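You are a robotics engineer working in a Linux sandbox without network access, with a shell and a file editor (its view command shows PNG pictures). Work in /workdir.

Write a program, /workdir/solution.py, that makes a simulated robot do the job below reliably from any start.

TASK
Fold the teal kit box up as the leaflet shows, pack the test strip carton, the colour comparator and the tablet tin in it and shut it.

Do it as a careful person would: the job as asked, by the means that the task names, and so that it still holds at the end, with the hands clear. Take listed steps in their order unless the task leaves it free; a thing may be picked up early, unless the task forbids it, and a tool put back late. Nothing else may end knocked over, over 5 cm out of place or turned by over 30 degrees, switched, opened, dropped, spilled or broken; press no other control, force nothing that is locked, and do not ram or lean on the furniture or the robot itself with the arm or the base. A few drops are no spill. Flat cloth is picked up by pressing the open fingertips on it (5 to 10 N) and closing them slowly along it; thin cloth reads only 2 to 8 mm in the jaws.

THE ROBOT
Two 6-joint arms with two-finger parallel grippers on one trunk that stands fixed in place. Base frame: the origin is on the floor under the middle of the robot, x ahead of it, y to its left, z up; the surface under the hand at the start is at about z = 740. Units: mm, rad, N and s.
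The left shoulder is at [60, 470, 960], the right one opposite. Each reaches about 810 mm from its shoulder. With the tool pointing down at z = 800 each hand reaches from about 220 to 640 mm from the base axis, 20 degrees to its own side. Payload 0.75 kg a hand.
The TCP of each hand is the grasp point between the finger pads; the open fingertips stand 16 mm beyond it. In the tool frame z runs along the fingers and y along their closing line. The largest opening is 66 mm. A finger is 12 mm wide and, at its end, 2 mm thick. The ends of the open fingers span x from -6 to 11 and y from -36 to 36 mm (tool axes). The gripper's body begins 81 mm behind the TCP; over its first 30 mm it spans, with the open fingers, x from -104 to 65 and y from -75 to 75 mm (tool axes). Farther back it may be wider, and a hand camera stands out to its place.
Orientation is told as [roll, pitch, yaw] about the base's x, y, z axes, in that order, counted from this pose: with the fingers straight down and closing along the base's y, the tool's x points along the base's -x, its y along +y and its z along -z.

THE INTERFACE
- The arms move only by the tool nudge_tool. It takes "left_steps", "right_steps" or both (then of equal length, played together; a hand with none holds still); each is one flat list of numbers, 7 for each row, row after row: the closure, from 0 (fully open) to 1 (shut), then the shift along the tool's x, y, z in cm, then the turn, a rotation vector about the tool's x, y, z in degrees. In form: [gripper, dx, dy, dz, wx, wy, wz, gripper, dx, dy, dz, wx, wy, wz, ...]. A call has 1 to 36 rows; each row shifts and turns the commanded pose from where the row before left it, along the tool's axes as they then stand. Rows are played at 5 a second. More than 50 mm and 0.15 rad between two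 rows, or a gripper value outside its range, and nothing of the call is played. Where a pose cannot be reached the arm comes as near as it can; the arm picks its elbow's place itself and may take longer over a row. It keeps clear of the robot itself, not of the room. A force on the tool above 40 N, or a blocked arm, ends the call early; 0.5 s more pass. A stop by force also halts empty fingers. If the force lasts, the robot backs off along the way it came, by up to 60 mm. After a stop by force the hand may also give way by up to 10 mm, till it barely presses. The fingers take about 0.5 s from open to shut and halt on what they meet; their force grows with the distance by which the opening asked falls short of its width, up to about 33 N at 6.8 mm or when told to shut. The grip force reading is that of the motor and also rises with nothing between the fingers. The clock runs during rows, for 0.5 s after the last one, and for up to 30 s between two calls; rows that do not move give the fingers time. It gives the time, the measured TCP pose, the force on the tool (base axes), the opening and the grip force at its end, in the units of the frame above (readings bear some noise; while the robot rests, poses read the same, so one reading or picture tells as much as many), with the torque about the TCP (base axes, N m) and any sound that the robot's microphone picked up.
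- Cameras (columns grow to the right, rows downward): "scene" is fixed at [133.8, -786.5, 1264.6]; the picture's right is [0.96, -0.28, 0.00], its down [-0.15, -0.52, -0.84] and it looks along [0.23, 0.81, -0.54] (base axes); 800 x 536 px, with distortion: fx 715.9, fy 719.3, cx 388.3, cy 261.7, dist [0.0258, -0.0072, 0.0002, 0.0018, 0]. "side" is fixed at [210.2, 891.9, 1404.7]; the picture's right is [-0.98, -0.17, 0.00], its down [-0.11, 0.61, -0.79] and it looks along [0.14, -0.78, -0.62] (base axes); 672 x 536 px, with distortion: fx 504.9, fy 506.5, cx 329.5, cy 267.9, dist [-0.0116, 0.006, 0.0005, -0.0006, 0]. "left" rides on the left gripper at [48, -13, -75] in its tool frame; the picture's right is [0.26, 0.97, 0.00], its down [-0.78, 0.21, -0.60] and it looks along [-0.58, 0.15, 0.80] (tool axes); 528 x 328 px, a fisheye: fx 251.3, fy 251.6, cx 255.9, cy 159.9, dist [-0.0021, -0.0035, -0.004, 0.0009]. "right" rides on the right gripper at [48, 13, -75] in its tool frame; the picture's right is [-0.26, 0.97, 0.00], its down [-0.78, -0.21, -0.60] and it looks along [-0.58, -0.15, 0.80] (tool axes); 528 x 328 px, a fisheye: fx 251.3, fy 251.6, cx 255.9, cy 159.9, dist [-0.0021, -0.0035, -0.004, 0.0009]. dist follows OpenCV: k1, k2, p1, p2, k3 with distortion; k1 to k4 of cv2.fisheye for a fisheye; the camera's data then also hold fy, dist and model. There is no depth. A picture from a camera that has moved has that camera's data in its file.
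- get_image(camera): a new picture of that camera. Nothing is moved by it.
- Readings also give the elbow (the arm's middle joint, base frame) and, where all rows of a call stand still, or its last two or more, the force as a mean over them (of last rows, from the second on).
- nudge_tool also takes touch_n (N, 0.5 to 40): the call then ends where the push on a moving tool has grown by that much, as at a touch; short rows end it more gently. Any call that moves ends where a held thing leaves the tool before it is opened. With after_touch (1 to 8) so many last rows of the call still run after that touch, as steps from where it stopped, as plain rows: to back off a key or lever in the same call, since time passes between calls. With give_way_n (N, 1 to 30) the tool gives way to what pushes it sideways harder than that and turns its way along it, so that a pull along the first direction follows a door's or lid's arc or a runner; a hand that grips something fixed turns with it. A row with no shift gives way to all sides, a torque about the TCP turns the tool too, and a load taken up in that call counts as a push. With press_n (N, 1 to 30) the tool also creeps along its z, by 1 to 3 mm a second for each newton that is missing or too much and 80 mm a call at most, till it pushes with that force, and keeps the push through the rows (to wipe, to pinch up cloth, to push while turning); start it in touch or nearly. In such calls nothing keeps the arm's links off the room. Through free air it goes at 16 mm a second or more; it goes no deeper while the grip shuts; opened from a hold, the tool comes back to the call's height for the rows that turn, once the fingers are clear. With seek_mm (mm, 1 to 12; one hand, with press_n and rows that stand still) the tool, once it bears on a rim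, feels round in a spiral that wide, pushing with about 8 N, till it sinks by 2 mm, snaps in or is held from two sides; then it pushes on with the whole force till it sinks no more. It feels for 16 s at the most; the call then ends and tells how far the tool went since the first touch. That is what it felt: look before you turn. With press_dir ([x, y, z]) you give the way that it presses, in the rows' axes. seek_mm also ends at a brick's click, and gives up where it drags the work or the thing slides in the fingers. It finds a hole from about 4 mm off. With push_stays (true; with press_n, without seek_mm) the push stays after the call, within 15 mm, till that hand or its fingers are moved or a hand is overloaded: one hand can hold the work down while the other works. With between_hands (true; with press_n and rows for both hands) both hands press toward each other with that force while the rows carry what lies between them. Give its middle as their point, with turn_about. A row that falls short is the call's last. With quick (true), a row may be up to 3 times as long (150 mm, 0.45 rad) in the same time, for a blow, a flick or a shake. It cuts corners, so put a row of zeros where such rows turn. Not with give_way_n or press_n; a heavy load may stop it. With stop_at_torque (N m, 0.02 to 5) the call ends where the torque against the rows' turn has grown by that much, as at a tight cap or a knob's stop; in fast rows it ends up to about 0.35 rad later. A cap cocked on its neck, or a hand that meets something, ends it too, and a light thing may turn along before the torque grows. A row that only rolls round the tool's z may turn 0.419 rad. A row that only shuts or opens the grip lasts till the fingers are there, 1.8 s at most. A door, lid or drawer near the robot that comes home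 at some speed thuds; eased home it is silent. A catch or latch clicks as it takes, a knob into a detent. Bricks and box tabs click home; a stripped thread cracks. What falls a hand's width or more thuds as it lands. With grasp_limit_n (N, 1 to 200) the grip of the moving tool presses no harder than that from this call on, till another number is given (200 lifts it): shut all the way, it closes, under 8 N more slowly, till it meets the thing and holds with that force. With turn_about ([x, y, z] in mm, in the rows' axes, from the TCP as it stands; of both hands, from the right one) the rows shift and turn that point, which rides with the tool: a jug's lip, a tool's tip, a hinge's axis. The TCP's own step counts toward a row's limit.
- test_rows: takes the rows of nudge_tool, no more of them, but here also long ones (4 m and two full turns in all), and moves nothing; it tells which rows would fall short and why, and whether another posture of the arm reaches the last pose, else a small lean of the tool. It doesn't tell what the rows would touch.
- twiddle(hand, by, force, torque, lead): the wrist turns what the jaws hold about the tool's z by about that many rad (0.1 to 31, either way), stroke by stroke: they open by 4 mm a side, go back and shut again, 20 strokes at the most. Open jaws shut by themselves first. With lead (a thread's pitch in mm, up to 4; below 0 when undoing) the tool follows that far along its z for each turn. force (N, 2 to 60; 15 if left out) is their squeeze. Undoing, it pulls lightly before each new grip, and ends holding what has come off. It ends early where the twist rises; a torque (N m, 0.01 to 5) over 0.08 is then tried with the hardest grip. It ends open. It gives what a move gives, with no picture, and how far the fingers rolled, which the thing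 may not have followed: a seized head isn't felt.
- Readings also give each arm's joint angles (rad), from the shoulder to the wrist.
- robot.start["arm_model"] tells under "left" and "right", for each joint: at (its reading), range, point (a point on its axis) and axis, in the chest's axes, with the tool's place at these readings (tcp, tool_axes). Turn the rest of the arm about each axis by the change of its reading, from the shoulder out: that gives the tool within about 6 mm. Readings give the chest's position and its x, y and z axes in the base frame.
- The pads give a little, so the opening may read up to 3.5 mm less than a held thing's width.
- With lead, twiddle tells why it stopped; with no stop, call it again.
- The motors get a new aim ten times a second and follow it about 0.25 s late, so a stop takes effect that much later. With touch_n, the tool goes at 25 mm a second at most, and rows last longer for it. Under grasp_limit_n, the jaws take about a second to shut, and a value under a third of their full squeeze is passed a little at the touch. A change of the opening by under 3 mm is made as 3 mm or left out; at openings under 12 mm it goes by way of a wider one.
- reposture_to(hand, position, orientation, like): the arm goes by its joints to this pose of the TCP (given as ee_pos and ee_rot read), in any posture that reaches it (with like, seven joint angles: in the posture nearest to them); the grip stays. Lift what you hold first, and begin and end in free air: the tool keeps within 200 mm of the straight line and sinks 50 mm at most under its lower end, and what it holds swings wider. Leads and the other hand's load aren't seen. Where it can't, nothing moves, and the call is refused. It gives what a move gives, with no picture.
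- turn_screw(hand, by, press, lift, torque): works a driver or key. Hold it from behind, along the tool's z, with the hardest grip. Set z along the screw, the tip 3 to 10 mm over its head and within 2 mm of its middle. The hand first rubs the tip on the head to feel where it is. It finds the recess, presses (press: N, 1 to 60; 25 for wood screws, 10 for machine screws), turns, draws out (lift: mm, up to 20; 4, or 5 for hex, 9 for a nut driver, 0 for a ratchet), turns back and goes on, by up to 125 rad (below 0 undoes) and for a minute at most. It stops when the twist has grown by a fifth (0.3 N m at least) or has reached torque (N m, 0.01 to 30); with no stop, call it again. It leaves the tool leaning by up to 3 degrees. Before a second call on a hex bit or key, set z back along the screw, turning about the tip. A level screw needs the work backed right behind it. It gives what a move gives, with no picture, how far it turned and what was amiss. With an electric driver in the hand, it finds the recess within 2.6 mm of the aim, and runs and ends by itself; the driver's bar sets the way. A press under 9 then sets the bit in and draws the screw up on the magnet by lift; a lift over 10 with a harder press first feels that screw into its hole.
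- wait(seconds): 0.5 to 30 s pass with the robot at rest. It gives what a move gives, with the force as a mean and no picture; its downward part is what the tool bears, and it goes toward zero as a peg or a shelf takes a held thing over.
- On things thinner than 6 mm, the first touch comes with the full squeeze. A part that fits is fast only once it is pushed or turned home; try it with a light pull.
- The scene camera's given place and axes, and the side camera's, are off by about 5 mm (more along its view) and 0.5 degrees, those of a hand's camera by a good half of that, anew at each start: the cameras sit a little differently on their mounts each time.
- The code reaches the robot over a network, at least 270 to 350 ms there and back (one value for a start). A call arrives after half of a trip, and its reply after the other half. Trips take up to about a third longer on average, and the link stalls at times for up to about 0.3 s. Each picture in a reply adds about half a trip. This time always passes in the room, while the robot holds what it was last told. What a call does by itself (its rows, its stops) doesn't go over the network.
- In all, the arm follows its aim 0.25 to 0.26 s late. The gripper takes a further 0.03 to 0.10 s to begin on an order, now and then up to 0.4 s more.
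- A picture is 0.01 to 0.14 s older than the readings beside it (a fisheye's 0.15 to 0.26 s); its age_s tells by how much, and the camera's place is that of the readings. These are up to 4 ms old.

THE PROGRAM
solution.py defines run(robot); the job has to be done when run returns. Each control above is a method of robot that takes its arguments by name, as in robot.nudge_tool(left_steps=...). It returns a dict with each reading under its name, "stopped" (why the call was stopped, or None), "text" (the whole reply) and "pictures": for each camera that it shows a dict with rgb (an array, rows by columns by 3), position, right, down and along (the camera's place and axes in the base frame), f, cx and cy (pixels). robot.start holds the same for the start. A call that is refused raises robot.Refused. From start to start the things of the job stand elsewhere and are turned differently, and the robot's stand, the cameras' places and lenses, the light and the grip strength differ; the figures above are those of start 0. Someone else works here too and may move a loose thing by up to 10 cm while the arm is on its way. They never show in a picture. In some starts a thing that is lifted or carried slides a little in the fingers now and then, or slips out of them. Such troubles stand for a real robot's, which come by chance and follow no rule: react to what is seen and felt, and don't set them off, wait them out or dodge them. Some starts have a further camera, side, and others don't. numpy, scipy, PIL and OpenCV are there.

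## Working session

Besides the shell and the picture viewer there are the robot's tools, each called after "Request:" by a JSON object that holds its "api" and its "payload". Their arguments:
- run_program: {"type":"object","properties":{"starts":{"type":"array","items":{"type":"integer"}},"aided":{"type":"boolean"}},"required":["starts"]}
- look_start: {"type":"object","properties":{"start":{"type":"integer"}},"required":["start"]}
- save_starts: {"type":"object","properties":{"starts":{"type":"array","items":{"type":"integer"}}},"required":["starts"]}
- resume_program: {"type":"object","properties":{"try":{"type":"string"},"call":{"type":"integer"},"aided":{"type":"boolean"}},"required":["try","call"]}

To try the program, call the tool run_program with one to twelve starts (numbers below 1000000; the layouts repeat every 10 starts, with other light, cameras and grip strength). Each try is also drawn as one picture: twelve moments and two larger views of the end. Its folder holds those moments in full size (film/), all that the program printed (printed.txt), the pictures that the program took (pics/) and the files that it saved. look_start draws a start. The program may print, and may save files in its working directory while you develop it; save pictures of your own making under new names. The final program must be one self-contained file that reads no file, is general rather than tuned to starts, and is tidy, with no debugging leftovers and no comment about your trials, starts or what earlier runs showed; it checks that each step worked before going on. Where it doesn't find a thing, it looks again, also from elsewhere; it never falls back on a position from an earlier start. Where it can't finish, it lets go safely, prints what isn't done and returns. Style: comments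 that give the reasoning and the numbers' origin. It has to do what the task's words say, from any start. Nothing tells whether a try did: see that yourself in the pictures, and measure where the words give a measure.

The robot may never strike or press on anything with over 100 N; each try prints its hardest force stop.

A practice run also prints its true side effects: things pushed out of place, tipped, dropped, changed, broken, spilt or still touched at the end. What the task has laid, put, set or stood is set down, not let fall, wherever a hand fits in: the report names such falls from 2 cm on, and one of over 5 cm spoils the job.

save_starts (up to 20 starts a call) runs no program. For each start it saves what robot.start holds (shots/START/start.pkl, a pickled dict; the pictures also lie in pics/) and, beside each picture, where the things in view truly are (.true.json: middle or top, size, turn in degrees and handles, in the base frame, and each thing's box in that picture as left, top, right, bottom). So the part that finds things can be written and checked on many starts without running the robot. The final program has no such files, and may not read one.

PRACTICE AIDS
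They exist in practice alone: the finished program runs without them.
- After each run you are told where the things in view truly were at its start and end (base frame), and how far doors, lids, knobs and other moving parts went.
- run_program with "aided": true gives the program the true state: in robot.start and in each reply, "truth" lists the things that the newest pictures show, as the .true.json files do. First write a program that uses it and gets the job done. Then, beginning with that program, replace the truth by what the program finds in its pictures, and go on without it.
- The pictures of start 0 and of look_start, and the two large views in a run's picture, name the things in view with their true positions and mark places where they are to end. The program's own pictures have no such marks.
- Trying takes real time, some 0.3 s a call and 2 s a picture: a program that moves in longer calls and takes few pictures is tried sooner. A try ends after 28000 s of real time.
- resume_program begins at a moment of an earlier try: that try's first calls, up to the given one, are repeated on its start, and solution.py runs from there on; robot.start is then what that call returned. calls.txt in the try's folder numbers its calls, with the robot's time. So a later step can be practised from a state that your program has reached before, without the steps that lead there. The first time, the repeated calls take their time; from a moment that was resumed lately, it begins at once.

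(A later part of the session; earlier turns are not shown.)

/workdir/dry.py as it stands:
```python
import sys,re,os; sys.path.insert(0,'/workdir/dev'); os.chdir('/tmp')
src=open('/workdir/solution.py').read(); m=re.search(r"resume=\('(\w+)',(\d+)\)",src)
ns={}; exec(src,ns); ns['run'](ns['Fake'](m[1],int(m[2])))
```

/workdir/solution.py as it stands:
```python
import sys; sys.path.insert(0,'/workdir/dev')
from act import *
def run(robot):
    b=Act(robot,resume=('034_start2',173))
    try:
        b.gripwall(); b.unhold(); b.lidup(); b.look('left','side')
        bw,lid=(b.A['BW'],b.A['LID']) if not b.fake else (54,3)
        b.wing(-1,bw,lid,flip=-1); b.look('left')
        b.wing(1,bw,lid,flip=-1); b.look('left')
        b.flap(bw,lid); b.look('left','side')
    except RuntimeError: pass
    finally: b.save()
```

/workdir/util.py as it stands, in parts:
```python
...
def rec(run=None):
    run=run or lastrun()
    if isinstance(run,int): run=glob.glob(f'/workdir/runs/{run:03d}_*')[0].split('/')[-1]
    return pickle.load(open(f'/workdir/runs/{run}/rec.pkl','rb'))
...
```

```bash
cd /workdir; cat dev/kin.py; cat dev/mot.py
```

```text
import numpy as np, cv2
from scipy.spatial.transform import Rotation
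SIDE = {'left': 1, 'right': -1}
def rot(v): return cv2.Rodrigues(np.asarray(v, float))[0]
def rotvec(R): return Rotation.from_matrix(R).as_rotvec()
def rx(a): return rot([a,0,0])
def ry(a): return rot([0,a,0])
def rz(a): return rot([0,0,a])
def unit(v): v=np.asarray(v,float); return v/np.linalg.norm(v)
DOWN = np.diag([-1., 1., -1.])
def rpy2R(r): return Rotation.from_euler('xyz', r).as_matrix() @ DOWN
def R2rpy(R): return Rotation.from_matrix(R @ DOWN).as_euler('xyz')
UP,OFF,FORE,HAND=305.94,0.19740,300.,200.
QLO=np.array([-3.054,-1.815,0.035,-3.054,-1.8326,-3.054]); QHI=np.array([3.054,1.2217,3.1067,3.054,2.199,3.054])
def fk(side,q,full=False):
    s=SIDE[side]; sh=np.array([60,470.*s,960]); A=rz(-s*q[0])
    el=sh+A@ry(q[1]+OFF)@[0,0,UP]; F=A@ry(q[1]+q[2]); wr=el+F@[0,0,FORE]
    R=F@rz(-s*q[3])@ry(q[4])@rz(-s*q[5])
    p=wr+R[:,2]*HAND
    return (p,R,el,wr) if full else (p,R)
def ik(side,p,R,near=None):
    s=SIDE[side]; w=np.asarray(p)-R[:,2]*HAND-[60,470.*s,960]
    az=np.arctan2(w[1],w[0]); r=np.hypot(w[0],w[1]); d=np.linalg.norm(w)
    dd=min(d,UP+FORE-1e-3); a=np.arctan2(r,w[2])
    u=a-np.arccos((UP*UP+dd*dd-FORE*FORE)/(2*UP*dd)); f=a+np.arccos((FORE*FORE+dd*dd-UP*UP)/(2*FORE*dd))
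    M=(rz(az)@ry(f)).T@R
    b=np.arccos(np.clip(M[2,2],-1,1)); a1=np.arctan2(M[1,2],M[0,2]); a2=np.arctan2(M[2,1],-M[2,0])
    wrap=lambda x:(x+np.pi)%(2*np.pi)-np.pi
    c=[np.array([-s*az,u-OFF,f-u+OFF,wrap(-s*(a1+k*np.pi)),b*(1-2*k),wrap(-s*(a2+k*np.pi))]) for k in (0,1)]
    if near is None: return c[0],d
    return min(c,key=lambda q:np.abs(q-near).sum()),d
def tool(z,y):
    z=unit(z); y=np.asarray(y,float); y=unit(y-z*(y@z)); return np.stack([np.cross(y,z),y,z],1)
def jac(side,q):
    """6x6: TCP shift (mm) and turn (rad) per joint rad"""
    p,R=fk(side,q); J=np.zeros((6,6))
    for i in range(6):
        d=np.array(q,float); d[i]+=1e-4; p2,R2=fk(side,d); S=R2@R.T
        J[:,i]=np.r_[p2-p,S[2,1],S[0,2],S[1,0]]/1e-4
    return J
import pickle, sys, os, re
sys.path.insert(0,'/workdir/dev'); sys.path.insert(0,'/workdir')
from kin import *
from vis import PANELS, frames, inside
from scipy.spatial import cKDTree
np.set_printoptions(precision=1,suppress=True,linewidth=200)
LOG=open('log.txt','w')
def log(*a): print(*a,file=LOG,flush=True)
SHORT={'left side':'LS','right side':'RS','left front ear':'LFE','right front ear':'RFE','left back ear':'LBE','right back ear':'RBE','front wall':'FW','wall top':'WT','inner wall':'IW','back wall':'BW','lid':'LID','left lid wing':'LW','right lid wing':'RW','lid flap':'FL'}
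K=np.array([85.,260,225,36,56,20]); BAND=np.array([3,11,10,4,3,4])*1e-3
TIP=16.; OPEN=66.; Z=np.array([0,0,1.]); rad=np.radians
DQ={2:{'left':[-0.17,-0.07,0.04,-0.07,0.17,3.33],'right':[-0.44,0.1,-0.67,1.18,1.98,0.21]}}
class Aim:
    def __init__(s,p,R,w,F=(0,0,0),finger=0,joint=False,step=None):
        s.p=np.asarray(p,float)-R[:,1]*finger*max(w,0)/2; s.R=R; s.w=w; s.F=np.asarray(F,float); s.joint=joint; s.step=step
def _box(x,y,z,n=4): return np.array([[a,b,c] for a in np.linspace(*x,n) for b in np.linspace(*y,n) for c in np.linspace(*z,n)])
def cloud(h,q,w):
    p,R,el,wr=fk(h,q,True); P=[]
    for sg in (-1,1):
        for z in np.linspace(16,-45,9):
            u=(16-z)/61; P+=[[x,sg*(w/2+y),z] for x in (-6-18*u,0,6+22*u) for y in (0,2+20*u)]
        P+=list(_box((-20,20),(sg*w/2,sg*(w/2+40)),(-60,-81),3))
    P=np.r_[P,_box((-22,30),(-68,68),(-81,-111),6),_box((-25,30),(-30,30),(-111,-200),5),_box((-106,-55),(-22,22),(-100,-140)),_box((40,64),(-13*SIDE[h]-11,-13*SIDE[h]+11),(-68,-92),3)]
    P=P@R.T+p; d=unit(el-wr); a=unit(np.cross(d,Z)); b=np.cross(d,a)
    return np.r_[P,[wr+d*t+28*(a*np.cos(f)+b*np.sin(f)) for t in np.arange(-20,300,20) for f in np.arange(8)*np.pi/4]]
class Bot:
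    def __init__(s,robot,resume=None,dq=None):
        s.robot=robot; s.fake=isinstance(robot,Fake); s.r=robot.start; s.n=0; s.rec=[]; s.T={}; s.A={}; s.mem={}
        if resume:
            run,n=resume
            e=[e for e in pickle.load(open(f'/workdir/runs/{run}/rec.pkl','rb')) if e['n']==n][-1]
            s.st=e['st']; s.n=n; s.T=e['T']; s.A=e['A']; s.mem=e['mem']
        else:
            s.st={}
            for h in SIDE:
                d=rad(dq[h]) if dq else np.zeros(6); q=s.q(h)
                s.st[h]=dict(dq=d,q=q+d,s=np.zeros(6),F=np.zeros(3),bias=np.zeros(6),w=OPEN,g=OPEN,cmd=s.pose(h))
        if s.fake: robot.bot=s; s.r=robot.reply()
        s.note(s.r)
    def note(s,r,tag=''):
        if 'time_s' in r: s.r=r
        s.fresh=[]
        for t in r.get('truth',[]):
            k=t['name'].replace('teal kit box ',''); s.T[k]=t
            if k in SHORT: s.A[SHORT[k]]=t['now']; s.fresh.append(SHORT[k])
        s.rec.append(pickle.loads(pickle.dumps(dict(n=s.n,tag=tag,st=s.st,T=s.T,A=s.A,mem=s.mem,r={k:v for k,v in s.r.items() if k not in('pictures','text','truth')},pics=r.get('pictures')))))
    def save(s): pickle.dump(s.rec,open('rec.pkl','wb'))
    def box(s):
        t=s.T['teal kit box']; yaw=rad(t['yaw'])
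        ax=[v['axis'] for k,v in s.T.items() if k in('front wall','back wall') and SHORT[k] in s.fresh]
        return np.array([t['centre'][0],t['centre'][1],740.]),rz(yaw)
    def frame(s): s.o,s.B=s.box()
    def P(s,*p): return s.o+s.B@np.array(p,float).ravel()
    def R(s,z,y): return s.B@tool(z,y)
    def angles(s):
        t=s.T['teal kit box']; old=s.__dict__.setdefault('shown',{}); out=[]
        for k in SHORT.values():
            if k in s.fresh and abs(s.A[k]-old.get(k,0))>=1.5: old[k]=s.A[k]; out.append(f"{k}={s.A[k]:.0f}")
        b=np.array([*t['centre'],t['yaw'],t['tilt']])
        if np.abs(b-old.get('box',0)).max()>1.5: old['box']=b; out.append(f"box={b.round().astype(int)}")
        return ' '.join(out)
    def pose(s,h): return np.array(s.r[h+'_ee_pos']),rpy2R(s.r[h+'_ee_rot'])
    def q(s,h): return ik(h,*s.pose(h),np.delete(s.r[h+'_joint angles'],2))[0]
    def tip(s,h,finger=0):
        p,R=fk(h,s.q(h)+s.st[h]['dq']); return p+R[:,2]*TIP+R[:,1]*finger*s.r[h+'_grip_width']/2,R
    def aimed(s,h):
        p,R=fk(h,s.st[h]['q']); return p+R[:,2]*TIP,R
    def look(s,*cams,tag=''):
        out={}
        for c in cams:
            r=s.robot.get_image(camera=c); s.n+=1; s.note(r,tag); out.update(r['pictures'])
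        log(s.n,'look',cams,tag,s.angles())
        return out
    def wait(s,t,tag=''):
        r=s.robot.wait(seconds=t); s.n+=1; s.note(r,tag); log(s.n,'wait',t,tag,s.angles(),[l for l in r['text'].split('\n') if 'click' in l or 'sound' in l] or '')
    def go(s,tag='',step=30,**kw):
        paths={h:kw.pop(h) for h in SIDE if h in kw}; paths={h:p if isinstance(p,list) else [p] for h,p in paths.items()}
        rows={h:[] for h in paths}; leg=[]; worst=dict(reach=0,gap=999,j5=9,lim=9,body=999,table=999)
        for i in range(max(len(p) for p in paths.values())):
            seg={}; n=1
            for h,path in paths.items():
                a=path[min(i,len(path)-1)]; st=s.st[h]; p0,R0=s.aimed(h)
                q1,d=ik(h,a.p-a.R[:,2]*TIP,a.R,st['q']); wv=rotvec(R0.T@a.R); seg[h]=(a,p0,R0,wv,q1); sp=a.step or step
                n=max(n,np.linalg.norm(a.p-p0)/sp,np.linalg.norm(wv)/min(.12,sp/120),np.linalg.norm(a.F-st['F'])/3,np.abs(q1-st['q']).max()/.07 if a.joint else 0)
            n=int(np.ceil(n-1e-6)); st0={h:dict(s.st[h]) for h in paths}
            for k in range(1,n+1):
                u=k/n; leg.append(i)
                for h,(a,p0,R0,wv,q1) in seg.items():
                    st=s.st[h]; s0=st0[h]
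                    if a.joint: q=s0['q']+(q1-s0['q'])*u
                    else:
                        R=R0@rot(wv*u); q,d=ik(h,p0+(a.p-p0)*u-R[:,2]*TIP,R,st['q'])
                    st['s']=np.clip(st['s']+(q-st['q'])/.002,-1,1); st['q']=q; st['F']=s0['F']+(a.F-s0['F'])*u; st['w']=s0['w']+(a.w-s0['w'])*u
                    if k==n or (abs(st['w']-st['g'])>=4 and abs(a.w-st['w'])>=4): st['g']=st['w']
                    qc=s.command(h); p,R,el,wr=fk(h,qc,True); pc,Rc=st['cmd']; st['cmd']=(p,R)
                    rows[h].append([float(np.clip(1-st['g']/OPEN,0,1)),*(Rc.T@(p-pc)/10).tolist(),*np.degrees(rotvec(Rc.T@R)).tolist()])
                    worst['reach']=max(worst['reach'],np.linalg.norm(wr-[60,470*SIDE[h],960])); worst['j5']=min(worst['j5'],abs(qc[4])); worst['lim']=min(worst['lim'],(qc-QLO).min(),(QHI-qc).min())
                C=[cloud(h,s.st[h]['q'],max(s.st[h]['w'],0)) for h in SIDE]; worst['gap']=min(worst['gap'],cKDTree(C[0]).query(C[1])[0].min())
                C=np.concatenate([cloud(h,s.command(h),max(s.st[h]['w'],0)) for h in paths]); worst['body']=min(worst['body'],np.hypot(np.maximum(C[:,0]-180,0),np.maximum(C[:,2]-835,0)).min())
                worst['table']=min(worst['table'],*[cloud(h,s.st[h]['q'],0)[162:,2].min()-740 for h in paths])
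        for a in range(0,len(next(iter(rows.values()))),36):
            r=s.robot.nudge_tool(**{h+'_steps':sum(v[a:a+36],[]) for h,v in rows.items()},**kw); s.n+=1; s.note(r,tag)
            bad=r['stopped'] or any('out of reach' in k for k in r)
            if r['stopped']: log('  STOP',r['stopped'][:90])
            for k in r:
                if not (k.startswith(('left_','right_','chest','stopped in')) or 'joints allow' in k or k in ('stopped','text','time_s','truth','pictures')): log('  NOTE',k,r[k])
            if r['stopped']:
                for h in SIDE: s.resync(h)
                if 'hold' in s.mem and s.mem['hold'][0] not in paths: s.go('rehold',**s.holding())
                if 'left the tool' in r['stopped']:
                    i=leg[a+int(re.search(r'row (\d+)',r['stopped'])[1])-1]
                    return s.go(tag,step,**{h:p[min(i,len(p)-1):] for h,p in paths.items()},**kw)
            if bad: break
        o,B=s.box(); txt=[]
        for h in paths:
            p,R=s.tip(h); I=lambda v:','.join(str(int(round(x))) for x in v); txt.append(f"{h[0]} p={I(B.T@(p-o))} e={I(B.T@(p-s.aimed(h)[0]))} F={I(B.T@np.array(s.r[h+'_contact_force']))} w={s.r[h+'_grip_width']:.0f}")
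        warn=' '.join(f'!{k}={worst[k]:.2f}' for k,bad in (('reach',worst['reach']>596),('gap',worst['gap']<20),('j5',worst['j5']<.2),('lim',worst['lim']<.03),('body',worst['body']<12),('table',worst['table']<15)) if bad)
        if s.fake:
            if warn: print(s.n,tag,list(paths),warn)
        elif tag not in('over','near','up','out') or warn: log(s.n,tag,*txt[-1:],s.angles(),warn)
        if bad: s.look('side','scene'); raise RuntimeError('stopped')
        return s.r
    def command(s,h):
        st=s.st[h]; q=st['q']; R=fk(h,q)[1]; tau=jac(h,q).T@np.r_[st['F']/1000,np.cross(R[:,2]*TIP/1000,st['F'])]
        return q-st['dq']+BAND*st['s']+tau/K+st['bias']
    def trim(s,*hs):
        for h in hs:
            st=s.st[h]; old=s.command(h); st['q']=s.q(h)+st['dq']; st['bias']=st['bias']+old-s.command(h)
        s.rec[-1]['st']=pickle.loads(pickle.dumps(s.st))
    def resync(s,h):
        s.st[h].update(q=s.q(h)+s.st[h]['dq'],cmd=s.pose(h),s=np.zeros(6),F=np.zeros(3),bias=np.zeros(6),w=s.r[h+'_grip_width'],g=s.r[h+'_grip_width'])
        s.rec[-1]['st']=pickle.loads(pickle.dumps(s.st))

class Fake:
    """stands in for the robot: the arms go where they are aimed"""
    def __init__(s,run,n,box=None):
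        e=[e for e in pickle.load(open(f'/workdir/runs/{run}/rec.pkl','rb')) if e['n']==n][-1]; s.start=dict(e['r'],stopped=None); s.box=box
    def reply(s,**k):
        b=s.bot; r=dict(s.start,pictures={},text='')
        for h in SIDE:
            q=b.st[h]['q']-b.st[h]['dq']; p,R=fk(h,q); r[h+'_ee_pos']=p; r[h+'_ee_rot']=R2rpy(R); r[h+'_joint angles']=np.insert(q,2,0); r[h+'_grip_width']=round(max(b.st[h]['w'],0)); r[h+'_contact_force']=[0,0,0]
        if s.box: b.T['teal kit box'].update(centre=[*s.box[:2],741],yaw=s.box[2])
        return r
    nudge_tool=wait=get_image=reply
```

```bash
cd /workdir; cat dev/act.py
```

```text
from mot import *
def lean(h,p,most=575.):
    """tool axes pointing down, leaning toward the shoulder as far as the reach asks"""
    sh=np.array([60,470.*SIDE[h],960]); out=unit((p-sh)*[1,1,0])
    for a in np.arange(8,50,1.):
        z=out*np.sin(rad(a))-Z*np.cos(rad(a))
        if np.linalg.norm(p-z*216-sh)<most: break
    return tool(z,[0,1,0])
class Act(Bot):
    def away(s,h,dz=90,w=None):
        p,R=s.aimed(h); w=s.st[h]['w'] if w is None else w
        return Aim(np.r_[p[:2],740+dz],R,w)
    def home(s,h):
        return Aim([300,250*SIDE[h],900],tool([0,0,-1],[0,1,0]),s.st[h]['w'],joint=True)
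    def drag(s,x,y,yaw):
        s.frame(); o0,a0=s.o,np.arctan2(s.B[1,0],s.B[0,0]); pts={'left':np.array([0,200,3.]),'right':np.array([0,-50,3.])}
        R={h:lean(h,s.P(pts[h])) for h in SIDE}
        s.go('over',**{h:Aim(s.P(pts[h])+Z*60,R[h],0,joint=True) for h in SIDE})
        s.go('near',step=15,**{h:Aim(s.P(pts[h])+Z*14,R[h],0) for h in SIDE}); s.trim(*SIDE)
        s.go('press',step=5,**{h:[Aim(s.P(pts[h]),R[h],0),Aim(s.P(pts[h]),R[h],0,-9*Z)] for h in SIDE})
        at=lambda h,u: o0+(np.array([x,y,740])-o0)*u+rz(a0+(rad(yaw)-a0)*u)@pts[h]
        s.go('drag',step=8,**{h:[Aim(at(h,u),R[h],0,5*unit(at(h,u+.01)-at(h,u))-9*Z) for u in np.linspace(0,1,5)] for h in SIDE})
        if s.fake: s.robot.box=(x,y,yaw)
        s.go('up',step=6,**{h:[Aim(at(h,1),R[h],0),Aim(at(h,1)+Z*15,R[h],0),Aim(at(h,1)+Z*80,R[h],0,step=30)] for h in SIDE})
    def hold(s,h,x,y,R,F=20):
        s.frame(); p=s.P(x,y,3)
        s.go('over',**{h:Aim(p+Z*90,R,0,joint=True)})
        s.go('near',step=20,**{h:Aim(p+Z*14,R,0)}); s.trim(h)
        s.go('hold',step=5,**{h:[Aim(p,R,0),Aim(p,R,0,-F*Z)]}); s.mem['hold']=(h,p,R,F)
    def holding(s,extra=0*Z):
        h,p,R,F=s.mem['hold']; return {h:Aim(p,R,0,extra-F*Z)}
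    def unhold(s):
        h,p,R,F=s.mem.pop('hold')
        s.go('unhold',step=6,**{h:[Aim(p,R,0),Aim(p+Z*15,R,0),Aim(p+Z*100,R,0,step=30)]})
    def edge(s,hinge,out,L,R,finger):
        s.frame(); H=s.P(*hinge,1.5); d0=s.B@np.r_[out,0.]; ax=np.cross(d0,Z)
        along=unit(R[:,2]-ax*(R[:,2]@ax)); flat=np.degrees(np.arctan2(-along@Z,-along@d0))
        def at(a,deep=0,gap=0,f=0,t=0,dn=0,w=OPEN,step=None):
            b=rad(a); d=d0*np.cos(b)+Z*np.sin(b); n=Z*np.cos(b)-d0*np.sin(b)
            p=H+d*L-n*1.5+deep*(along if a<flat else -d)+gap*d0
            return Aim(p,R,w,-f*d+t*n-dn*Z,finger,step=step)
        return at,d0
    def prise(s,h,hinge,out,L,R,finger,push=16,down=10,top=40,t0=3):
        at,d0=s.edge(hinge,out,L,R,finger); a=at(0,gap=7)
        s.go('over',**{h:Aim(a.p+Z*80,R,OPEN,joint=True)})
        s.go('near',step=20,**{h:Aim(a.p+Z*14,R,OPEN)}); s.trim(h)
        s.go('push',step=3,**{h:[a,at(0,gap=7,dn=2),at(0,f=3,dn=2),at(0,f=push*.7,dn=3)]},**s.holding(d0*push*.3))
        s.go('push',step=3,**{h:at(0,f=push,dn=down)},**s.holding(d0*push*.5))
        s.go('arc',step=6,**{h:[at(a,f=push,t=t0*(1+a/40)) for a in range(0,top+1,5)]})
        s.wait(3)
        s.go('let',step=6,**{h:[at(top-10,f=4,t=2),at(top-20),at(top-25,gap=12)]},**s.holding())
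    def overfold(s,h,hinge,out,L,R,finger,a0,top=135,time=8):
        at,d0=s.edge(hinge,out,L,R,finger); deep=min(14,L*np.sin(rad(a0))-1); a=at(a0,deep,gap=9)
        s.go('behind',step=8,**{h:a}); s.trim(h)
        s.go('raise',step=7,**{h:[at(a0,deep,f=6,t=1)]+[at(a,np.interp(a,[a0,70],[deep,14]),f=np.interp(a,[45,75],[6,0]),t=3) for a in np.linspace(a0,90,8)[1:]]})
        s.go('fold',step=7,**{h:[at(90,14,t=3,w=32)]+[at(a,14,t=4,w=32) for a in np.linspace(90,top,5)[1:]]})
        s.wait(time)
        s.go('back',step=10,**{h:[at(a,14,w=32) for a in np.linspace(top,60,5)]+[Aim(at(60,14,w=32).p+Z*70,R,32,step=30)]})
    def ear(s,h,sx,sy,side=80,top=150,time=8,z=27,r=40):
        s.frame(); turn=sx*sy; R0=s.R([0,0,-1],[turn,0,0])
        def at(a,w,dz=0,x=104,F=0):
            T=rz(turn*rad(a)); return Aim(s.P(np.array([sx*x,sy*78.3,z+dz])+T@[0,sy*r,0]),T@R0,w)
        x0=101.5+45/np.tan(rad(side))
        s.go('over',**{h:Aim(at(0,0,60,x0).p,R0,30,joint=True)})
        s.go('near',step=20,**{h:at(0,30,38,x0)}); s.trim(h)
        s.go('grip',step=10,**{h:[at(0,30,0,x0),at(0,16,0,103),at(0,0,0,102),at(0,0,0,102)]})
        for k in range(3): s.go('twist',step=15,**{h:[at(a,0,x=np.interp(a,[0,45],[102,104])) for a in np.linspace(top*k/3,top*(k+1)/3,6)[1:]]})
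        s.wait(time)
        s.go('let',step=15,**{h:[at(a,0) for a in np.linspace(top,90,6)[1:]]+[at(90,20),at(90,20)]})
        s.go('out',**{h:at(90,20,70)})
    def roll(s,a0,h='right',x=0):
        s.frame()
        def at(y,z,w,tilt,F=(0,0,0),finger=-1): return Aim(s.P(x,y,z),s.R([0,np.tan(rad(tilt)),-1],[0,1,0]),w,s.B@F,finger)
        def on(a,r,w=66,tilt=45,F=(0,0,0)): return at(-81.5-r*np.cos(rad(a))-1.5*np.sin(rad(a)),1.5+r*np.sin(rad(a))-1.5*np.cos(rad(a)),w,tilt,F)
        s.go('over',**{h:[at(-150,125,66,10),at(-190,110,66,25),at(-185,60,66,25)]})
        s.go('near',step=15,**{h:at(-165,18,66,35)}); s.trim(h)
        s.go('under',step=6,**{h:[at(-150,6,66,35),at(-126,6,66,35),on(a0+12,44,tilt=35),on(45,44,tilt=35)]}); s.trim(h)
        s.go('raise',step=6,**{h:[on(60,44,tilt=40),on(75,44,tilt=50)]}); s.trim(h)
        s.go('raise',step=6,**{h:[on(82,44,tilt=58)]}); s.trim(h)
        s.go('lower',step=6,**{h:[on(80,25,tilt=58)]}); s.trim(h)
        for p in ([on(82,18,62,48)],[on(84,18,52,35)],[on(86,18,43,20)],[on(88,18,34,8)],[on(89,17,24,0)],[on(90,16,16,0)],[at(-78,16,0,0,finger=0)]*3):
            s.go('roll',step=4,**{h:p})
        s.look(h); s.wait(3); s.wait(5)
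        s.go('open',step=6,**{h:[at(-78,20,30,0,finger=0)]*3}); s.go('out',**{h:at(-78,100,30,0,finger=0)})
    def strip(s,fw,top,depth,w,lean=None,F=(0,0,0),gap=0,split=.6):
        """-y finger on the inner wall's outer face, depth from its edge"""
        R,t=frames(dict(FW=fw,WT=top*split,IW=top*(1-split)))['IW']; p=R@[0,-192.5+depth,-1.5 if w else 0]+t
        psi=rad(fw+top if lean is None else lean)
        return Aim(s.P(p-[0,gap,0]),s.R([0,np.cos(psi),-np.sin(psi)],[0,np.sin(psi),np.cos(psi)]),w,s.B@F,-1)
    def precrease(s,fw0,top0,most=125,h='right'):
        s.frame()
        def pad(fw,top,deep,gap=0,f=0):
            a=s.strip(fw,top,0,66,78,gap=gap); a.p=a.p+a.R[:,2]*deep; psi=rad(fw+top); a.F=s.B@[0,f*np.cos(psi),-f*np.sin(psi)]; return a
        z=frames(dict(FW=fw0,WT=top0*.6,IW=top0*.4))['IW']; deep=min(14,(z[0]@[0,-192.5,0]+z[1])[2]-3)
        s.go('behind',step=8,**{h:pad(fw0,top0,deep,gap=9)}); s.trim(h)
        s.go('raise',step=8,**{h:[pad(fw0,top0,deep,f=3)]+[pad(fw0+(40-fw0)*u,top0+(15-top0)*u,deep+(14-deep)*u,f=3*(1-u)) for u in np.linspace(0,1,5)[1:]]}); s.trim(h)
        s.go('raise',step=8,**{h:[pad(52,15,20),pad(62,16,35)]}); s.trim(h)
        D=57; P=lambda f,t,w=0: s.strip(f,t,D,w,split=1)
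        s.go('pinch',step=8,**{h:[P(62,16,40),P(64,14,12),P(64,14,0),P(64,14,0)]})
        s.go('twist',step=10,**{h:[P(64-58*u,14+72*u) for u in np.linspace(0,1,6)[1:]]})
        s.go('twist',step=10,**{h:[P(6,t) for t in np.linspace(86,most-6,4)[1:]]}); s.wait(8)
        s.go('let',step=8,**{h:[P(20,90),P(30,72)]})
        a=P(30,72); s.go('let',step=20,**{h:[Aim(a.p,a.R,30),Aim(a.p,a.R,30),Aim(a.p-a.R[:,2]*80,a.R,30)]})
    def wall(s,w,tilt=0,z=18,F=0):
        T=rx(rad(tilt)); c=np.array([0,-83,0]); return Aim(s.P(c+T@(np.array([0,-78,z])-c)),s.B@T@tool([0,0,-1],[0,1,0]),w,-F*Z)
    def gripwall(s):
        s.frame(); s.go('over',right=s.wall(36,z=75)); s.trim('right'); s.go('near',step=15,right=s.wall(36,z=22)); s.trim('right')
        s.go('grip',step=6,right=[s.wall(36),s.wall(0),s.wall(0),s.wall(0)])
    def lidup(s):
        s.frame()
        def at(y,z,lean,w=66): return Aim(s.P(0,y,z),s.R([0,-np.sin(rad(lean)),-np.cos(rad(lean))],[0,1,0]),w,finger=1)
        def on(a,r,lean): return at(81.5+r*np.cos(rad(a))+1.5*np.sin(rad(a)),1.5+r*np.sin(rad(a))-1.5*np.cos(rad(a)),lean)
        s.go('over',left=Aim(at(355,90,45).p,at(355,90,45).R,66,joint=True))
        s.go('tilt',step=3,right=s.wall(0,7))
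        s.go('near',step=15,left=at(355,22,45)); s.trim('left')
        s.go('under',step=10,left=[at(345,15,45),at(312,15,45),on(10,228,45)])
        s.go('level',step=6,left=on(18,228,45),right=s.wall(0,0,F=4))
        s.go('raise',step=15,left=[on(a,228,np.interp(a,[25,90],[45,10])) for a in np.linspace(18,97,9)[1:]]); s.wait(8)
        s.go('let',step=20,left=[on(a,228,np.interp(a,[25,90],[45,10])) for a in np.linspace(97,50,5)[1:]])
        a=on(50,228,32); s.go('out',left=Aim(a.p-a.R[:,2]*60,a.R,66))
    def wing(s,sx,bw,lid,top=145,time=8,lam=20,r=36,y=248,flip=1):
        s.frame(); n='RW' if sx>0 else 'LW'
        def at(a,w,back=0):
            R,t=frames({'BW':bw,'LID':lid,n:a})[n]; z=-R@[sx*np.sin(rad(lam)),np.cos(rad(lam)),0]
            return Aim(s.P(R@[sx*(96.7+r),y,0]+t-z*back),s.R(z,R[:,2]*flip),w)
        a=at(0,60,70); s.go('over',left=Aim(a.p,a.R,60,joint=True))
        s.go('near',step=20,left=at(0,60,35)); s.trim('left')
        s.go('grip',step=10,left=[at(0,60),at(0,20),at(0,0),at(0,0)])
        for k in range(3): s.go('twist',step=15,left=[at(a,0) for a in np.linspace(top*k/3,top*(k+1)/3,6)[1:]])
        s.wait(time)
        s.go('let',step=15,left=[at(a,0) for a in np.linspace(top,88,6)[1:]]+[at(88,24),at(88,24)])
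        s.go('out',left=at(88,24,90))
    def flap(s,bw,lid,most=125,low=8,time=8):
        s.frame()
        def at(b,l,f,w,back=0):
            R,t=frames(dict(BW=b,LID=l,FL=f))['FL']; z=-R[:,1]
            return Aim(s.P(R@[0,295,0]+t-z*back),s.R(z,-R[:,2]),w)
        a=at(bw,lid,0,60,80); s.go('over',left=Aim(a.p,a.R,60,joint=True))
        s.go('near',step=20,left=at(bw,lid,0,60,50)); s.trim('left')
        s.go('grip',step=10,left=[at(bw,lid,0,60),at(bw,lid,0,20),at(bw,lid,0,0),at(bw,lid,0,0)])
        s.go('twist',step=15,left=[at(bw+(low-bw)*u,lid*(1-u),(most-low)*u,0) for u in np.linspace(0,1,9)[1:]]); s.wait(time)
        s.go('carry',step=15,left=[at(b,0,most-b,0) for b in np.linspace(low,55,5)[1:]])
        s.go('let',step=15,left=[at(48,0,70,0),at(48,0,70,40),at(48,0,70,40)]); s.go('out',left=at(48,0,70,40,70))
```

```bash
cd /workdir; cat dev/vis.py; cat util.py; cat sh.py; cat cal2.py; ls start0/pics shots/0 shots/0/pics
```

```text
from kin import *
def _mirror(p): return [(-x,y) for x,y in p]
def _flip(p): return [(x,-y) for x,y in p]
def _sym(p): return p+_mirror(p)[::-1]
_SIDE=[(101.5,-78.3),(154.5,-78.3),(154.5,78.3),(101.5,78.3)]
_EAR=[(104,78.3),(153,78.3),(153,120),(143,137),(104,137)]
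_WING=[(96.7,139.5),(109,146),(124.5,160),(141.5,190),(141.5,266),(96.7,283.7)]
# name: parent, point on hinge, axis, outline
PANELS={
 'base':(None,None,None,_sym([(101.5,-81.5),(101.5,81.5)])),
 'RS':('base',(101.5,0),(0,-1),_SIDE),'LS':('base',(-101.5,0),(0,1),_mirror(_SIDE)),
 'RBE':('RS',(0,78.3),(1,0),_EAR),'LBE':('LS',(0,78.3),(1,0),_mirror(_EAR)),
 'RFE':('RS',(0,-78.3),(-1,0),_flip(_EAR)),'LFE':('LS',(0,-78.3),(-1,0),_flip(_mirror(_EAR))),
 'FW':('base',(0,-81.5),(-1,0),_sym([(101.5,-81.5),(101.5,-134.5)])),
 'WT':('FW',(0,-134.5),(-1,0),_sym([(98,-134.5),(98,-141.4)])),
 'IW':('WT',(0,-141.4),(-1,0),_sym([(98,-141.4),(96,-192.5),(72,-192.5),(70,-195.5),(40,-195.5),(38,-192.5)])),
 'BW':('base',(0,81.5),(1,0),_sym([(101.5,81.5),(101.5,134.5)])),
 'LID':('BW',(0,134.5),(1,0),_sym([(96.7,134.5),(96.7,287.7)])),
 'RW':('LID',(96.7,0),(0,-1),_WING),'LW':('LID',(-96.7,0),(0,1),_mirror(_WING)),
 'FL':('LID',(0,287.7),(1,0),_sym([(91.5,287.7),(80,332.7)]))}
HALF=1.5
def frames(ang):
    """flat coords (z=0 mid-plane) -> box frame (z=0 table)"""
    F={}
    for n,(par,pt,ax,_) in PANELS.items():
        if par is None: F[n]=(np.eye(3),np.array([0,0,HALF])); continue
        R=rot(np.array([*ax,0.])*np.radians(ang.get(n,0.))); c=np.array([*pt,0.]); Rp,tp=F[par]
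        F[n]=(Rp@R,Rp@(c-R@c)+tp)
    return F
def project(c,P):
    d=np.asarray(P,float)-c['position']
    x=d@c['right'];y=d@c['down'];z=d@c['along']; k=c['dist']
    if c['model']=='fisheye':
        r=np.hypot(x,y)+1e-9; th=np.minimum(np.arctan2(r,z),1.6); t2=th*th
        td=th*(1+t2*(k[0]+t2*(k[1]+t2*(k[2]+t2*k[3])))); u,v=x/r*td,y/r*td
    else:
        z=np.maximum(z,1); a,b=x/z,y/z;r2=np.minimum(a*a+b*b,2);g=1+r2*(k[0]+r2*(k[1]+r2*k[4]))
        u=a*g+2*k[2]*a*b+k[3]*(r2+2*a*a); v=b*g+k[2]*(r2+2*b*b)+2*k[3]*a*b
    return np.stack([c['f']*u+c['cx'],c['fy']*v+c['cy']],-1)
def moved(c,t,w,about=None):
    R=rot(w); about=c['position'] if about is None else about
    return dict(c,position=about+R@(c['position']-about)+t,right=R@c['right'],down=R@c['down'],along=R@c['along'])
def inside(poly,xy):
    p=np.asarray(poly,float); q=np.roll(p,-1,0); x,y=xy[:,:1],xy[:,1:2]
    return (((p[:,1]>y)!=(q[:,1]>y))&(x<p[:,0]+(y-p[:,1])*(q[:,0]-p[:,0])/(q[:,1]-p[:,1]+1e-12))).sum(1)%2==1
def _samples(gap=5.):
    out={}
    for n,(_,_,_,poly) in PANELS.items():
        p=np.array(poly,float); S=[]
        sg=np.sign(np.sum(p[:,0]*np.roll(p[:,1],-1)-p[:,1]*np.roll(p[:,0],-1)))
        for a,b in zip(p,np.roll(p,-1,0)):
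            L=np.linalg.norm(b-a); t=(b-a)/L; nr=sg*np.array([t[1],-t[0]])
            if L>8: S+=[np.r_[a+t*u,t,nr] for u in np.linspace(3,L-3,max(2,int(L/gap)))]
        out[n]=np.array(S)
    return out
SAMPLES=_samples()
def draw(c,box,ang,k=1):
    im=cv2.resize(np.ascontiguousarray(c['rgb'][:,:,::-1]),None,fx=k,fy=k,interpolation=cv2.INTER_CUBIC); F=frames(ang); o=np.array([box[0],box[1],740.]); B=rz(box[2])
    for n,(_,_,_,poly) in PANELS.items():
        R,t=F[n]; sg=np.sign((B.T@(c['position']-o)-t)@R[:,2]); p=np.array(poly,float)
        p=np.concatenate([np.linspace(a,b,12) for a,b in zip(p,np.roll(p,-1,0))])
        P=(np.c_[p,np.full(len(p),sg*HALF)]@R.T+t)@B.T+o
        cv2.polylines(im,[(((project(c,P)+.5)*k-.5)*8).clip(-1e5,1e5).astype(np.int32)],True,(255,0,255),1,cv2.LINE_AA,3)
    return im
def prep(c):
    if 'teal' not in c:
        f=c['rgb'].astype(np.float32); f=cv2.GaussianBlur(f,(0,0),.6)
        c['teal']=(f[...,1]+f[...,2])/2-f[...,0]; c['lum']=f.mean(2)
        dark=((f.max(2)<75)&(c['teal']<12)).astype(np.uint8)
        c['dark']=cv2.dilate(cv2.morphologyEx(dark,cv2.MORPH_OPEN,np.ones((6,6),np.uint8)),np.ones((5,5),np.uint8))
    return c
def hits(F,eye,P,skip):
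    """nearest panel along each ray eye->P, as a fraction of the way"""
    best=np.full(len(P),np.inf)
    for n,(R,t) in F.items():
        e=R.T@(eye-t); d=(P-eye)@R; s=(np.sign(e[2])*HALF-e[2])/(d[:,2]+1e-12)
        ok=(s>0)&(skip!=n)
        ok[ok]=inside(PANELS[n][3],e[:2]+s[ok,None]*d[ok,:2])
        best[ok]=np.minimum(best[ok],s[ok])
    return best
def outline(c,box,ang,px=4.):
    """silhouette samples: panel name, flat point, pixel, outward pixel normal"""
    F=frames(ang); o=np.array([box[0],box[1],740.]); B=rz(box[2]); eye=B.T@(c['position']-o)
    N=[];X=[];P=[];T=[];O=[]
    for n,S in SAMPLES.items():
        R,t=F[n]; x=np.c_[S[:,:2],np.full(len(S),np.sign((eye-t)@R[:,2])*HALF)]
        N+=[n]*len(S); X.append(x); P.append(x@R.T+t); T.append(S[:,2:4]@R[:,:2].T); O.append(S[:,4:6]@R[:,:2].T)
    N=np.array(N);X,P,T,O=map(np.concatenate,(X,P,T,O))
    ray=P-eye; dist=np.linalg.norm(ray,axis=1)[:,None]; ray/=dist
    out=np.cross(T,ray); ln=np.linalg.norm(out,axis=1); out/=ln[:,None]+1e-9; face=np.sum(out*O,1); out*=np.sign(face)[:,None]
    uv=project(c,P@B.T+o); H,W=c['rgb'].shape[:2]
    ok=(uv[:,0]>3)&(uv[:,0]<W-4)&(uv[:,1]>3)&(uv[:,1]<H-4)&(ln>.2)&(np.abs(face)>.12)
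    N,X,P,T,uv,out,dist=(a[ok] for a in (N,X,P,T,uv,out,dist))
    ok=np.isinf(hits(F,eye,P+out*dist*px/c['f'],N))&np.isinf(hits(F,eye,P+out*dist*1.5/c['f'],N))&(hits(F,eye,P,N)>.99)
    N,X,P,T,uv,out=(a[ok] for a in (N,X,P,T,uv,out))
    t=project(c,(P+T)@B.T+o)-uv; nr=np.c_[t[:,1],-t[:,0]]; nr/=np.linalg.norm(nr,axis=1)[:,None]+1e-9
    nr*=np.sign(np.sum(nr*(project(c,(P+out)@B.T+o)-uv),1))[:,None]
    return N,X,uv,nr
def search(c,uv,nr,L):
    s=np.arange(-L-4,L+4.1,.5); g=(uv[:,None]+nr[:,None]*s[:,None]).astype(np.float32)
    get=lambda im,b: cv2.remap(im,g[...,0],g[...,1],cv2.INTER_LINEAR,borderValue=b).astype(np.float32)
    t=get(c['teal'],0); dark=get(c['dark'],1); lum=get(c['lum'],0)
    a=t[:,:-16]; b=t[:,16:]; grad=t[:,6:-10]-t[:,10:-6]
    good=(t[:,2:-14]/(lum[:,2:-14]+15)>.3)&(t[:,14:-2]/(lum[:,14:-2]+15)<.22)&(dark[:,8:-8]==0)&(dark[:,16:]==0)&(dark[:,:-16]==0)
    sc=np.where(good,grad/(np.maximum(a,t[:,2:-14])+10),0); pk=np.zeros_like(good); pk[:,1:-1]=(grad[:,1:-1]>=grad[:,:-2])&(grad[:,1:-1]>grad[:,2:])&(sc[:,1:-1]>.25)
    ss=s[8:-8]; i=np.argmax(np.where(pk,sc*np.exp(-.5*(ss/(.8*L))**2),0),1); r=np.arange(len(i)); ok=pk[r,i]; i=np.clip(i,1,len(ss)-2)
    y0,y1,y2=grad[r,i-1],grad[r,i],grad[r,i+1]
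    return ss[i]+.25*(y0-y2)/np.minimum(y0-2*y1+y2,-1e-6),ok
def place(N,X,box,ang):
    F=frames(ang); P=np.zeros_like(X)
    for n in set(N): m=N==n; P[m]=X[m]@F[n][0].T+F[n][1]
    return P@rz(box[2]).T+[box[0],box[1],740.]
def fit(cams,box,ang,free=(),sbox=(30,30,.1),scam=None,sang=20.,Ls=(20,12,8,5,4,3)):
    """returns cams, box, ang, info"""
    cams=[prep(c) for c in cams]; nc=len(cams); scam=scam or [(1e-3,1e-6)]*nc; free=list(free)
    sig=np.r_[sbox,np.full(len(free),sang),np.concatenate([[a]*3+[b]*3 for a,b in scam])]; x=np.zeros(len(sig)); k0=3+len(free)
    def un(x):
        v=x*sig; a=dict(ang); a.update({n:ang.get(n,0)+v[3+i] for i,n in enumerate(free)})
        return [moved(c,v[k0+6*i:k0+6*i+3],v[k0+6*i+3:k0+6*i+6],c.get('about')) for i,c in enumerate(cams)],np.array(box)+v[:3],a
    for L in Ls:
        cs,b,a=un(x); M=[]; tot=0
        for c in cs:
            N,X,uv,nr=outline(c,b,a); tot+=len(N)
            if len(N)==0: M.append((N,X,uv,nr)); continue
            d,ok=search(c,uv,nr,L); M.append((N[ok],X[ok],(uv+nr*d[:,None])[ok],nr[ok]))
        def res(x):
            cs,b,a=un(x); return np.concatenate([np.sum((project(c,place(N,X,b,a))-uv)*nr,1) for c,(N,X,uv,nr) in zip(cs,M)])
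        r=res(x); J=np.stack([(res(x+1e-3*e)-r)/1e-3 for e in np.eye(len(x))],1); dx=np.zeros(len(x))
        for k in (1,.5,.3,.2,.2):
            w=1/(1+((r+J@dx)/max(.7,k*L))**2)/2.5**2
            H=J.T@(J*w[:,None])+np.eye(len(x)); dx=-np.linalg.solve(H,J.T@(w*r)+x)
        x=x+dx; r=r+J@dx
    sd=np.sqrt(np.diag(np.linalg.inv(H)))*sig
    return (*un(x),dict(n=int((abs(r)<1.5).sum()),tot=tot,rms=float(np.sqrt(np.mean(np.minimum(r*r,4)))) if len(r) else 0,sd=sd,x=x*sig,M=M,r=r))
import pickle,cv2,numpy as np,json,glob
def load(s): return pickle.load(open(f'/workdir/shots/{s}/start.pkl','rb'))
def truth(s):
    T={}
    for f in glob.glob(f'/workdir/shots/{s}/pics/*.true.json'):
        for t in json.load(open(f))['things']: T[t['name']]=t
    return T
def proj(c,P):
    P=np.asarray(P,float); d=P-np.asarray(c['position'])
    x=d@np.asarray(c['right']);y=d@np.asarray(c['down']);z=d@np.asarray(c['along'])
    k=c['dist']
    if c['model']=='fisheye':
        r=np.hypot(x,y)+1e-9; th=np.arctan2(r,z); t2=th*th
        td=th*(1+t2*(k[0]+t2*(k[1]+t2*(k[2]+t2*k[3]))))
        u,v=x/r*td,y/r*td
    else:
        a,b=x/z,y/z;r2=a*a+b*b;g=1+r2*(k[0]+r2*(k[1]+r2*k[4]))
        u=a*g+2*k[2]*a*b+k[3]*(r2+2*a*a); v=b*g+k[2]*(r2+2*b*b)+2*k[3]*a*b
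    return np.stack([c['f']*u+c['cx'],c['fy']*v+c['cy']],-1)
def rect(c,ctr,yaw,z,xr,yr,s=2):
    xs=np.arange(xr[0],xr[1],1/s); ys=np.arange(yr[1],yr[0],-1/s)
    X,Y=np.meshgrid(xs,ys); a=np.radians(yaw)
    P=np.stack([ctr[0]+X*np.cos(a)-Y*np.sin(a),ctr[1]+X*np.sin(a)+Y*np.cos(a),X*0+z],-1)
    uv=proj(c,P).astype(np.float32)
    return cv2.remap(np.ascontiguousarray(c['rgb'][:,:,::-1]),uv[...,0],uv[...,1],cv2.INTER_CUBIC)
import sys; sys.path.insert(0,'/workdir/dev')
def lastrun(): return sorted(glob.glob('/workdir/runs/*'),key=lambda s:int(s.split('/')[-1].split('_')[0]))[-1].split('/')[-1]
def rec(run=None):
    run=run or lastrun()
    if isinstance(run,int): run=glob.glob(f'/workdir/runs/{run:03d}_*')[0].split('/')[-1]
    return pickle.load(open(f'/workdir/runs/{run}/rec.pkl','rb'))
def sheet(ims,cols,out='/workdir/v/a.png',size=None):
    size=size or (max(i.shape[1] for i in ims),max(i.shape[0] for i in ims))
    o=[]
    for i in ims:
        k=min(size[0]/i.shape[1],size[1]/i.shape[0]); i=cv2.resize(i,None,fx=k,fy=k,interpolation=cv2.INTER_AREA if k<1 else cv2.INTER_CUBIC)[:size[1],:size[0]]
        t=np.zeros((size[1],size[0],3),np.uint8); t[:i.shape[0],:i.shape[1]]=i; o.append(t)
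    while len(o)%cols: o.append(o[0]*0)
    cv2.imwrite(out,np.vstack([np.hstack(o[i:i+cols]) for i in range(0,len(o),cols)]))
def bgr(c): return np.ascontiguousarray(c['rgb'][:,:,::-1])
from util import *
import sys
R=rec(); cams=sys.argv[1].split(','); sl=eval('slice('+(sys.argv[2] if len(sys.argv)>2 else 'None')+')'); cols=int(sys.argv[3]) if len(sys.argv)>3 else 3
ims=[]
for e in [e for e in R if e["n"]>0]:
    for c,p in (e['pics'] or {}).items():
        if c in cams:
            i=bgr(p); cv2.putText(i,f"{e['n']} {c} {e['tag']}",(5,22),0,.7,(0,0,255),2); ims.append(i)
sheet(ims[sl],cols)
from util import *
from vis import *
from scipy.optimize import least_squares
np.set_printoptions(precision=2,suppress=True,linewidth=200)
D=pickle.load(open('v/cal3.pkl','rb'))
def grav(h,q):
    p,R,el,wr=fk(h,q,True); sh=np.array([60,470*SIDE[h],960]); J=[]
    pts=lambda q:(lambda p,R,el,wr:.8*(sh[2]+el[2])/2+.9*(el[2]+wr[2])/2+.9*(wr[2]+R[2,2]*90-R[2,0]*10))(*fk(h,q,True))
    return np.array([-(pts(q+1e-3*e)-pts(q))*9.81 for e in np.eye(6)])
for H in SIDE:
  d=[x for x in D if x[0]==H]
  Q=[np.delete(e['r'][H+'_joint angles'],2) for _,_,e,_ in d]
  Q=[ik(H,e['r'][H+'_ee_pos'],rpy2R(e['r'][H+'_ee_rot']),q)[0] if abs(q[4])>.1 else q for q,(_,_,e,_) in zip(Q,d)]
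  G=[grav(H,q) for q in Q]
  for mode in ('off','off+flex','off+flex+tool'):
    sig=np.r_[[.04]*6,[3]*3,[.006]*3,[1,1,.01],np.array([1e-9,.004,.006,.03,.03,.03])*('flex' in mode)+1e-12,np.array([4,4,4,.03,.03,.03])*('tool' in mode)+1e-12]
    def cam(x,i):
        v=x*sig; h,c2,e,_=d[i]; c=e['pics'][h]; p0,R0=np.array(e['r'][h+'_ee_pos']),rpy2R(e['r'][h+'_ee_rot'])
        p,R=fk(h,Q[i]+v[:6]+v[15:21]*G[i]); p=p+v[21:24]; R=rot(v[24:27])@R; M=R@rot(v[9:12])@R0.T
        return dict(c,position=p+R@(R0.T@(c['position']-p0)+v[6:9]),right=M@c['right'],down=M@c['down'],along=M@c['along']),p-p0
    def res(x,sep=False):
        v=x*sig;o=[]
        for i,(h,c2,e,info) in enumerate(d):
            N,X,uv,nr=info['M'][0]; m=abs(info['r'])<1.5
            o.append(np.sum((project(cam(x,i)[0],place(N[m],X[m],np.array([346,-6,np.radians(5)])+v[12:15],{}))-uv[m])*nr[m],1))
        return o if sep else np.r_[np.concatenate(o)/3,x]
    s=least_squares(res,np.zeros(27)); v=s.x*sig
    print(H,mode,'dq',np.degrees(v[:6]),'mount',v[6:9],np.degrees(v[9:12]),'box',v[12:15],'flex',v[15:21]*1000,v[21:24],np.degrees(v[24:]))
    print('   rms',np.array([np.sqrt(np.mean(r*r)) for r in res(s.x,True)]))
    print('   dp',np.mean([cam(s.x,i)[1] for i in range(len(d))],0),np.std([cam(s.x,i)[1] for i in range(len(d))],0))
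shots/0:
pics
start.pkl

shots/0/pics:
000_left.json
000_left.png
000_left.true.json
000_right.json
000_right.png
000_right.true.json
000_scene.json
000_scene.png
000_scene.true.json
000_side.json
000_side.png
000_side.true.json

start0/pics:
000_left.json
000_left.png
000_right.json
000_right.png
000_scene.json
000_scene.png
000_side.json
000_side.png
```

View /workdir/start0/pics/000_scene.png

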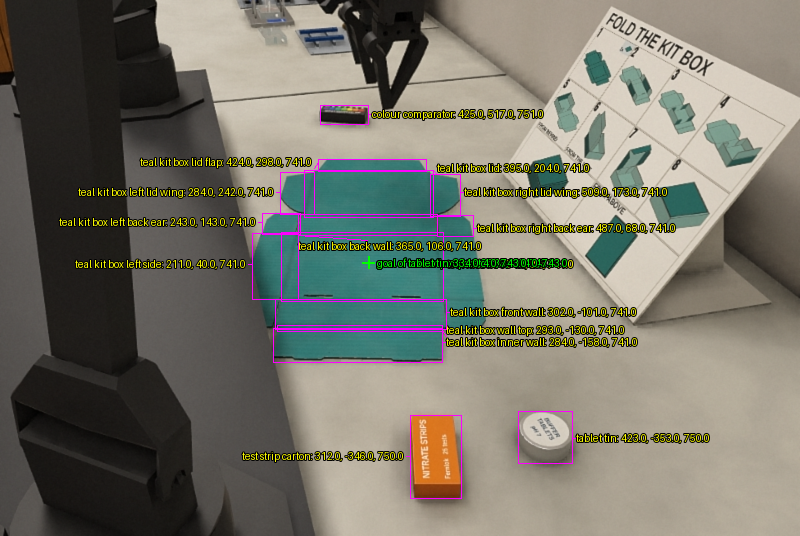

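```bash
cd /workdir; python dry.py; python -c "
from util import *
e=[e for e in rec(34) if e['n']==173][-1]
for k in ('teal kit box','lid','lid flap','left lid wing','back wall'): print(e['T'][k])
print(e['A'])
"; ls runs/034_start2 runs/034_start2/film
```

```text
191 grip ['left'] !j5=0.13
192 twist ['left'] !j5=0.16
199 over ['left'] !reach=605.94
200 near ['left'] !reach=599.37
{'name': 'teal kit box', 'centre': [374.0, 1.0, 741.0], 'size': [203.0, 163.0, 3.0], 'yaw': -4.0, 'tilt': 0, 'foot_top_z': [740.0, 743.0]}
{'name': 'teal kit box lid', 'centre': [388.0, 212.0, 742.0], 'moves': 'turns', 'axis': [1.0, -0.07, 0.0], 'pivot': [383.0, 136.0, 742.0], 'now': -0.2, 'shut_open': [90.0, 0.0]}
{'name': 'teal kit box lid flap', 'centre': [395.0, 312.0, 742.0], 'handles': [[396.0, 326.0, 742.0]], 'moves': 'turns', 'axis': [1.0, -0.07, 0.0], 'pivot': [393.0, 290.0, 741.0], 'now': 0.3, 'shut_open': [90.0, 0.0]}
{'name': 'teal kit box left lid wing', 'centre': [271.0, 225.0, 742.0], 'handles': [[255.0, 239.0, 742.0]], 'moves': 'turns', 'axis': [0.07, 1.0, 0.0], 'pivot': [291.0, 220.0, 741.0], 'now': 0.3, 'shut_open': [90.0, 0.0]}
{'name': 'teal kit box back wall', 'centre': [381.0, 109.0, 741.0], 'moves': 'turns', 'axis': [1.0, -0.07, 0.0], 'pivot': [379.0, 83.0, 741.0], 'now': 0.2, 'shut_open': [90.0, 0.0]}
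{'IW': 98.9, 'WT': 80.2, 'FW': 89.5, 'BW': 0.2, 'LID': -0.2, 'LFE': 89.6, 'RFE': 89.6, 'LBE': 88.9, 'RBE': 89.3, 'LW': 0.3, 'RW': 0.3, 'FL': 0.3, 'RS': 88.7, 'LS': 88.7}
runs/034_start2:
calls.txt
film
film.png
log.txt
pics
printed.txt
rec.pkl
solution.py

runs/034_start2/film:
00_488s.png
01_488s.png
02_488s.png
03_488s.png
04_488s.png
05_488s.png
06_508s.png
07_508s.png
08_508s.png
09_508s.png
10_508s.png
11_508s.png
```

```bash
cd /workdir; for l in "10 20" "30 30" "5 10" "0 0" "35 35"; do set -- $l; sed -e "s/b.wing(-1,bw,lid,flip=-1)/b.wing(-1,bw,lid,flip=-1,lam=$1)/; s/b.wing(1,bw,lid,flip=-1)/b.wing(1,bw,lid,flip=-1,lam=$2)/" solution.py > /tmp/s.py; echo == $l; sed 's#/workdir/solution.py#/tmp/s.py#' dry.py > /tmp/dry.py; python /tmp/dry.py; done
```

```text
== 10 20
199 over ['left'] !reach=605.94
200 near ['left'] !reach=599.37
== 30 30
191 grip ['left'] !j5=0.18
199 over ['left'] !reach=605.94
200 near ['left'] !reach=605.94 !lim=-0.00
201 grip ['left'] !reach=605.94 !lim=-0.04
202 twist ['left'] !reach=605.94 !lim=-0.01
203 twist ['left'] !reach=604.61
== 5 10
== 0 0
== 35 35
189 over ['left'] !j5=0.01
193 twist ['left'] !lim=-0.08
194 twist ['left'] !lim=-0.01
196 let ['left'] !lim=-0.08
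197 out ['left'] !lim=-0.06
200 over ['left'] !reach=605.94 !j5=0.02 !lim=-0.00
201 near ['left'] !reach=605.94 !lim=-0.02
202 grip ['left'] !reach=605.94 !lim=-0.05
203 twist ['left'] !reach=605.94 !lim=-0.02
204 twist ['left'] !reach=605.94
208 out ['left'] !reach=600.48
210 over ['left'] !reach=596.32
```

```bash
cd /workdir; sed -i -e "s/b.wing(-1,bw,lid,flip=-1)/b.wing(-1,bw,lid,flip=-1,lam=5)/; s/b.wing(1,bw,lid,flip=-1)/b.wing(1,bw,lid,flip=-1,lam=5)/" solution.py; python dry.py
```

```text
(no output)
```

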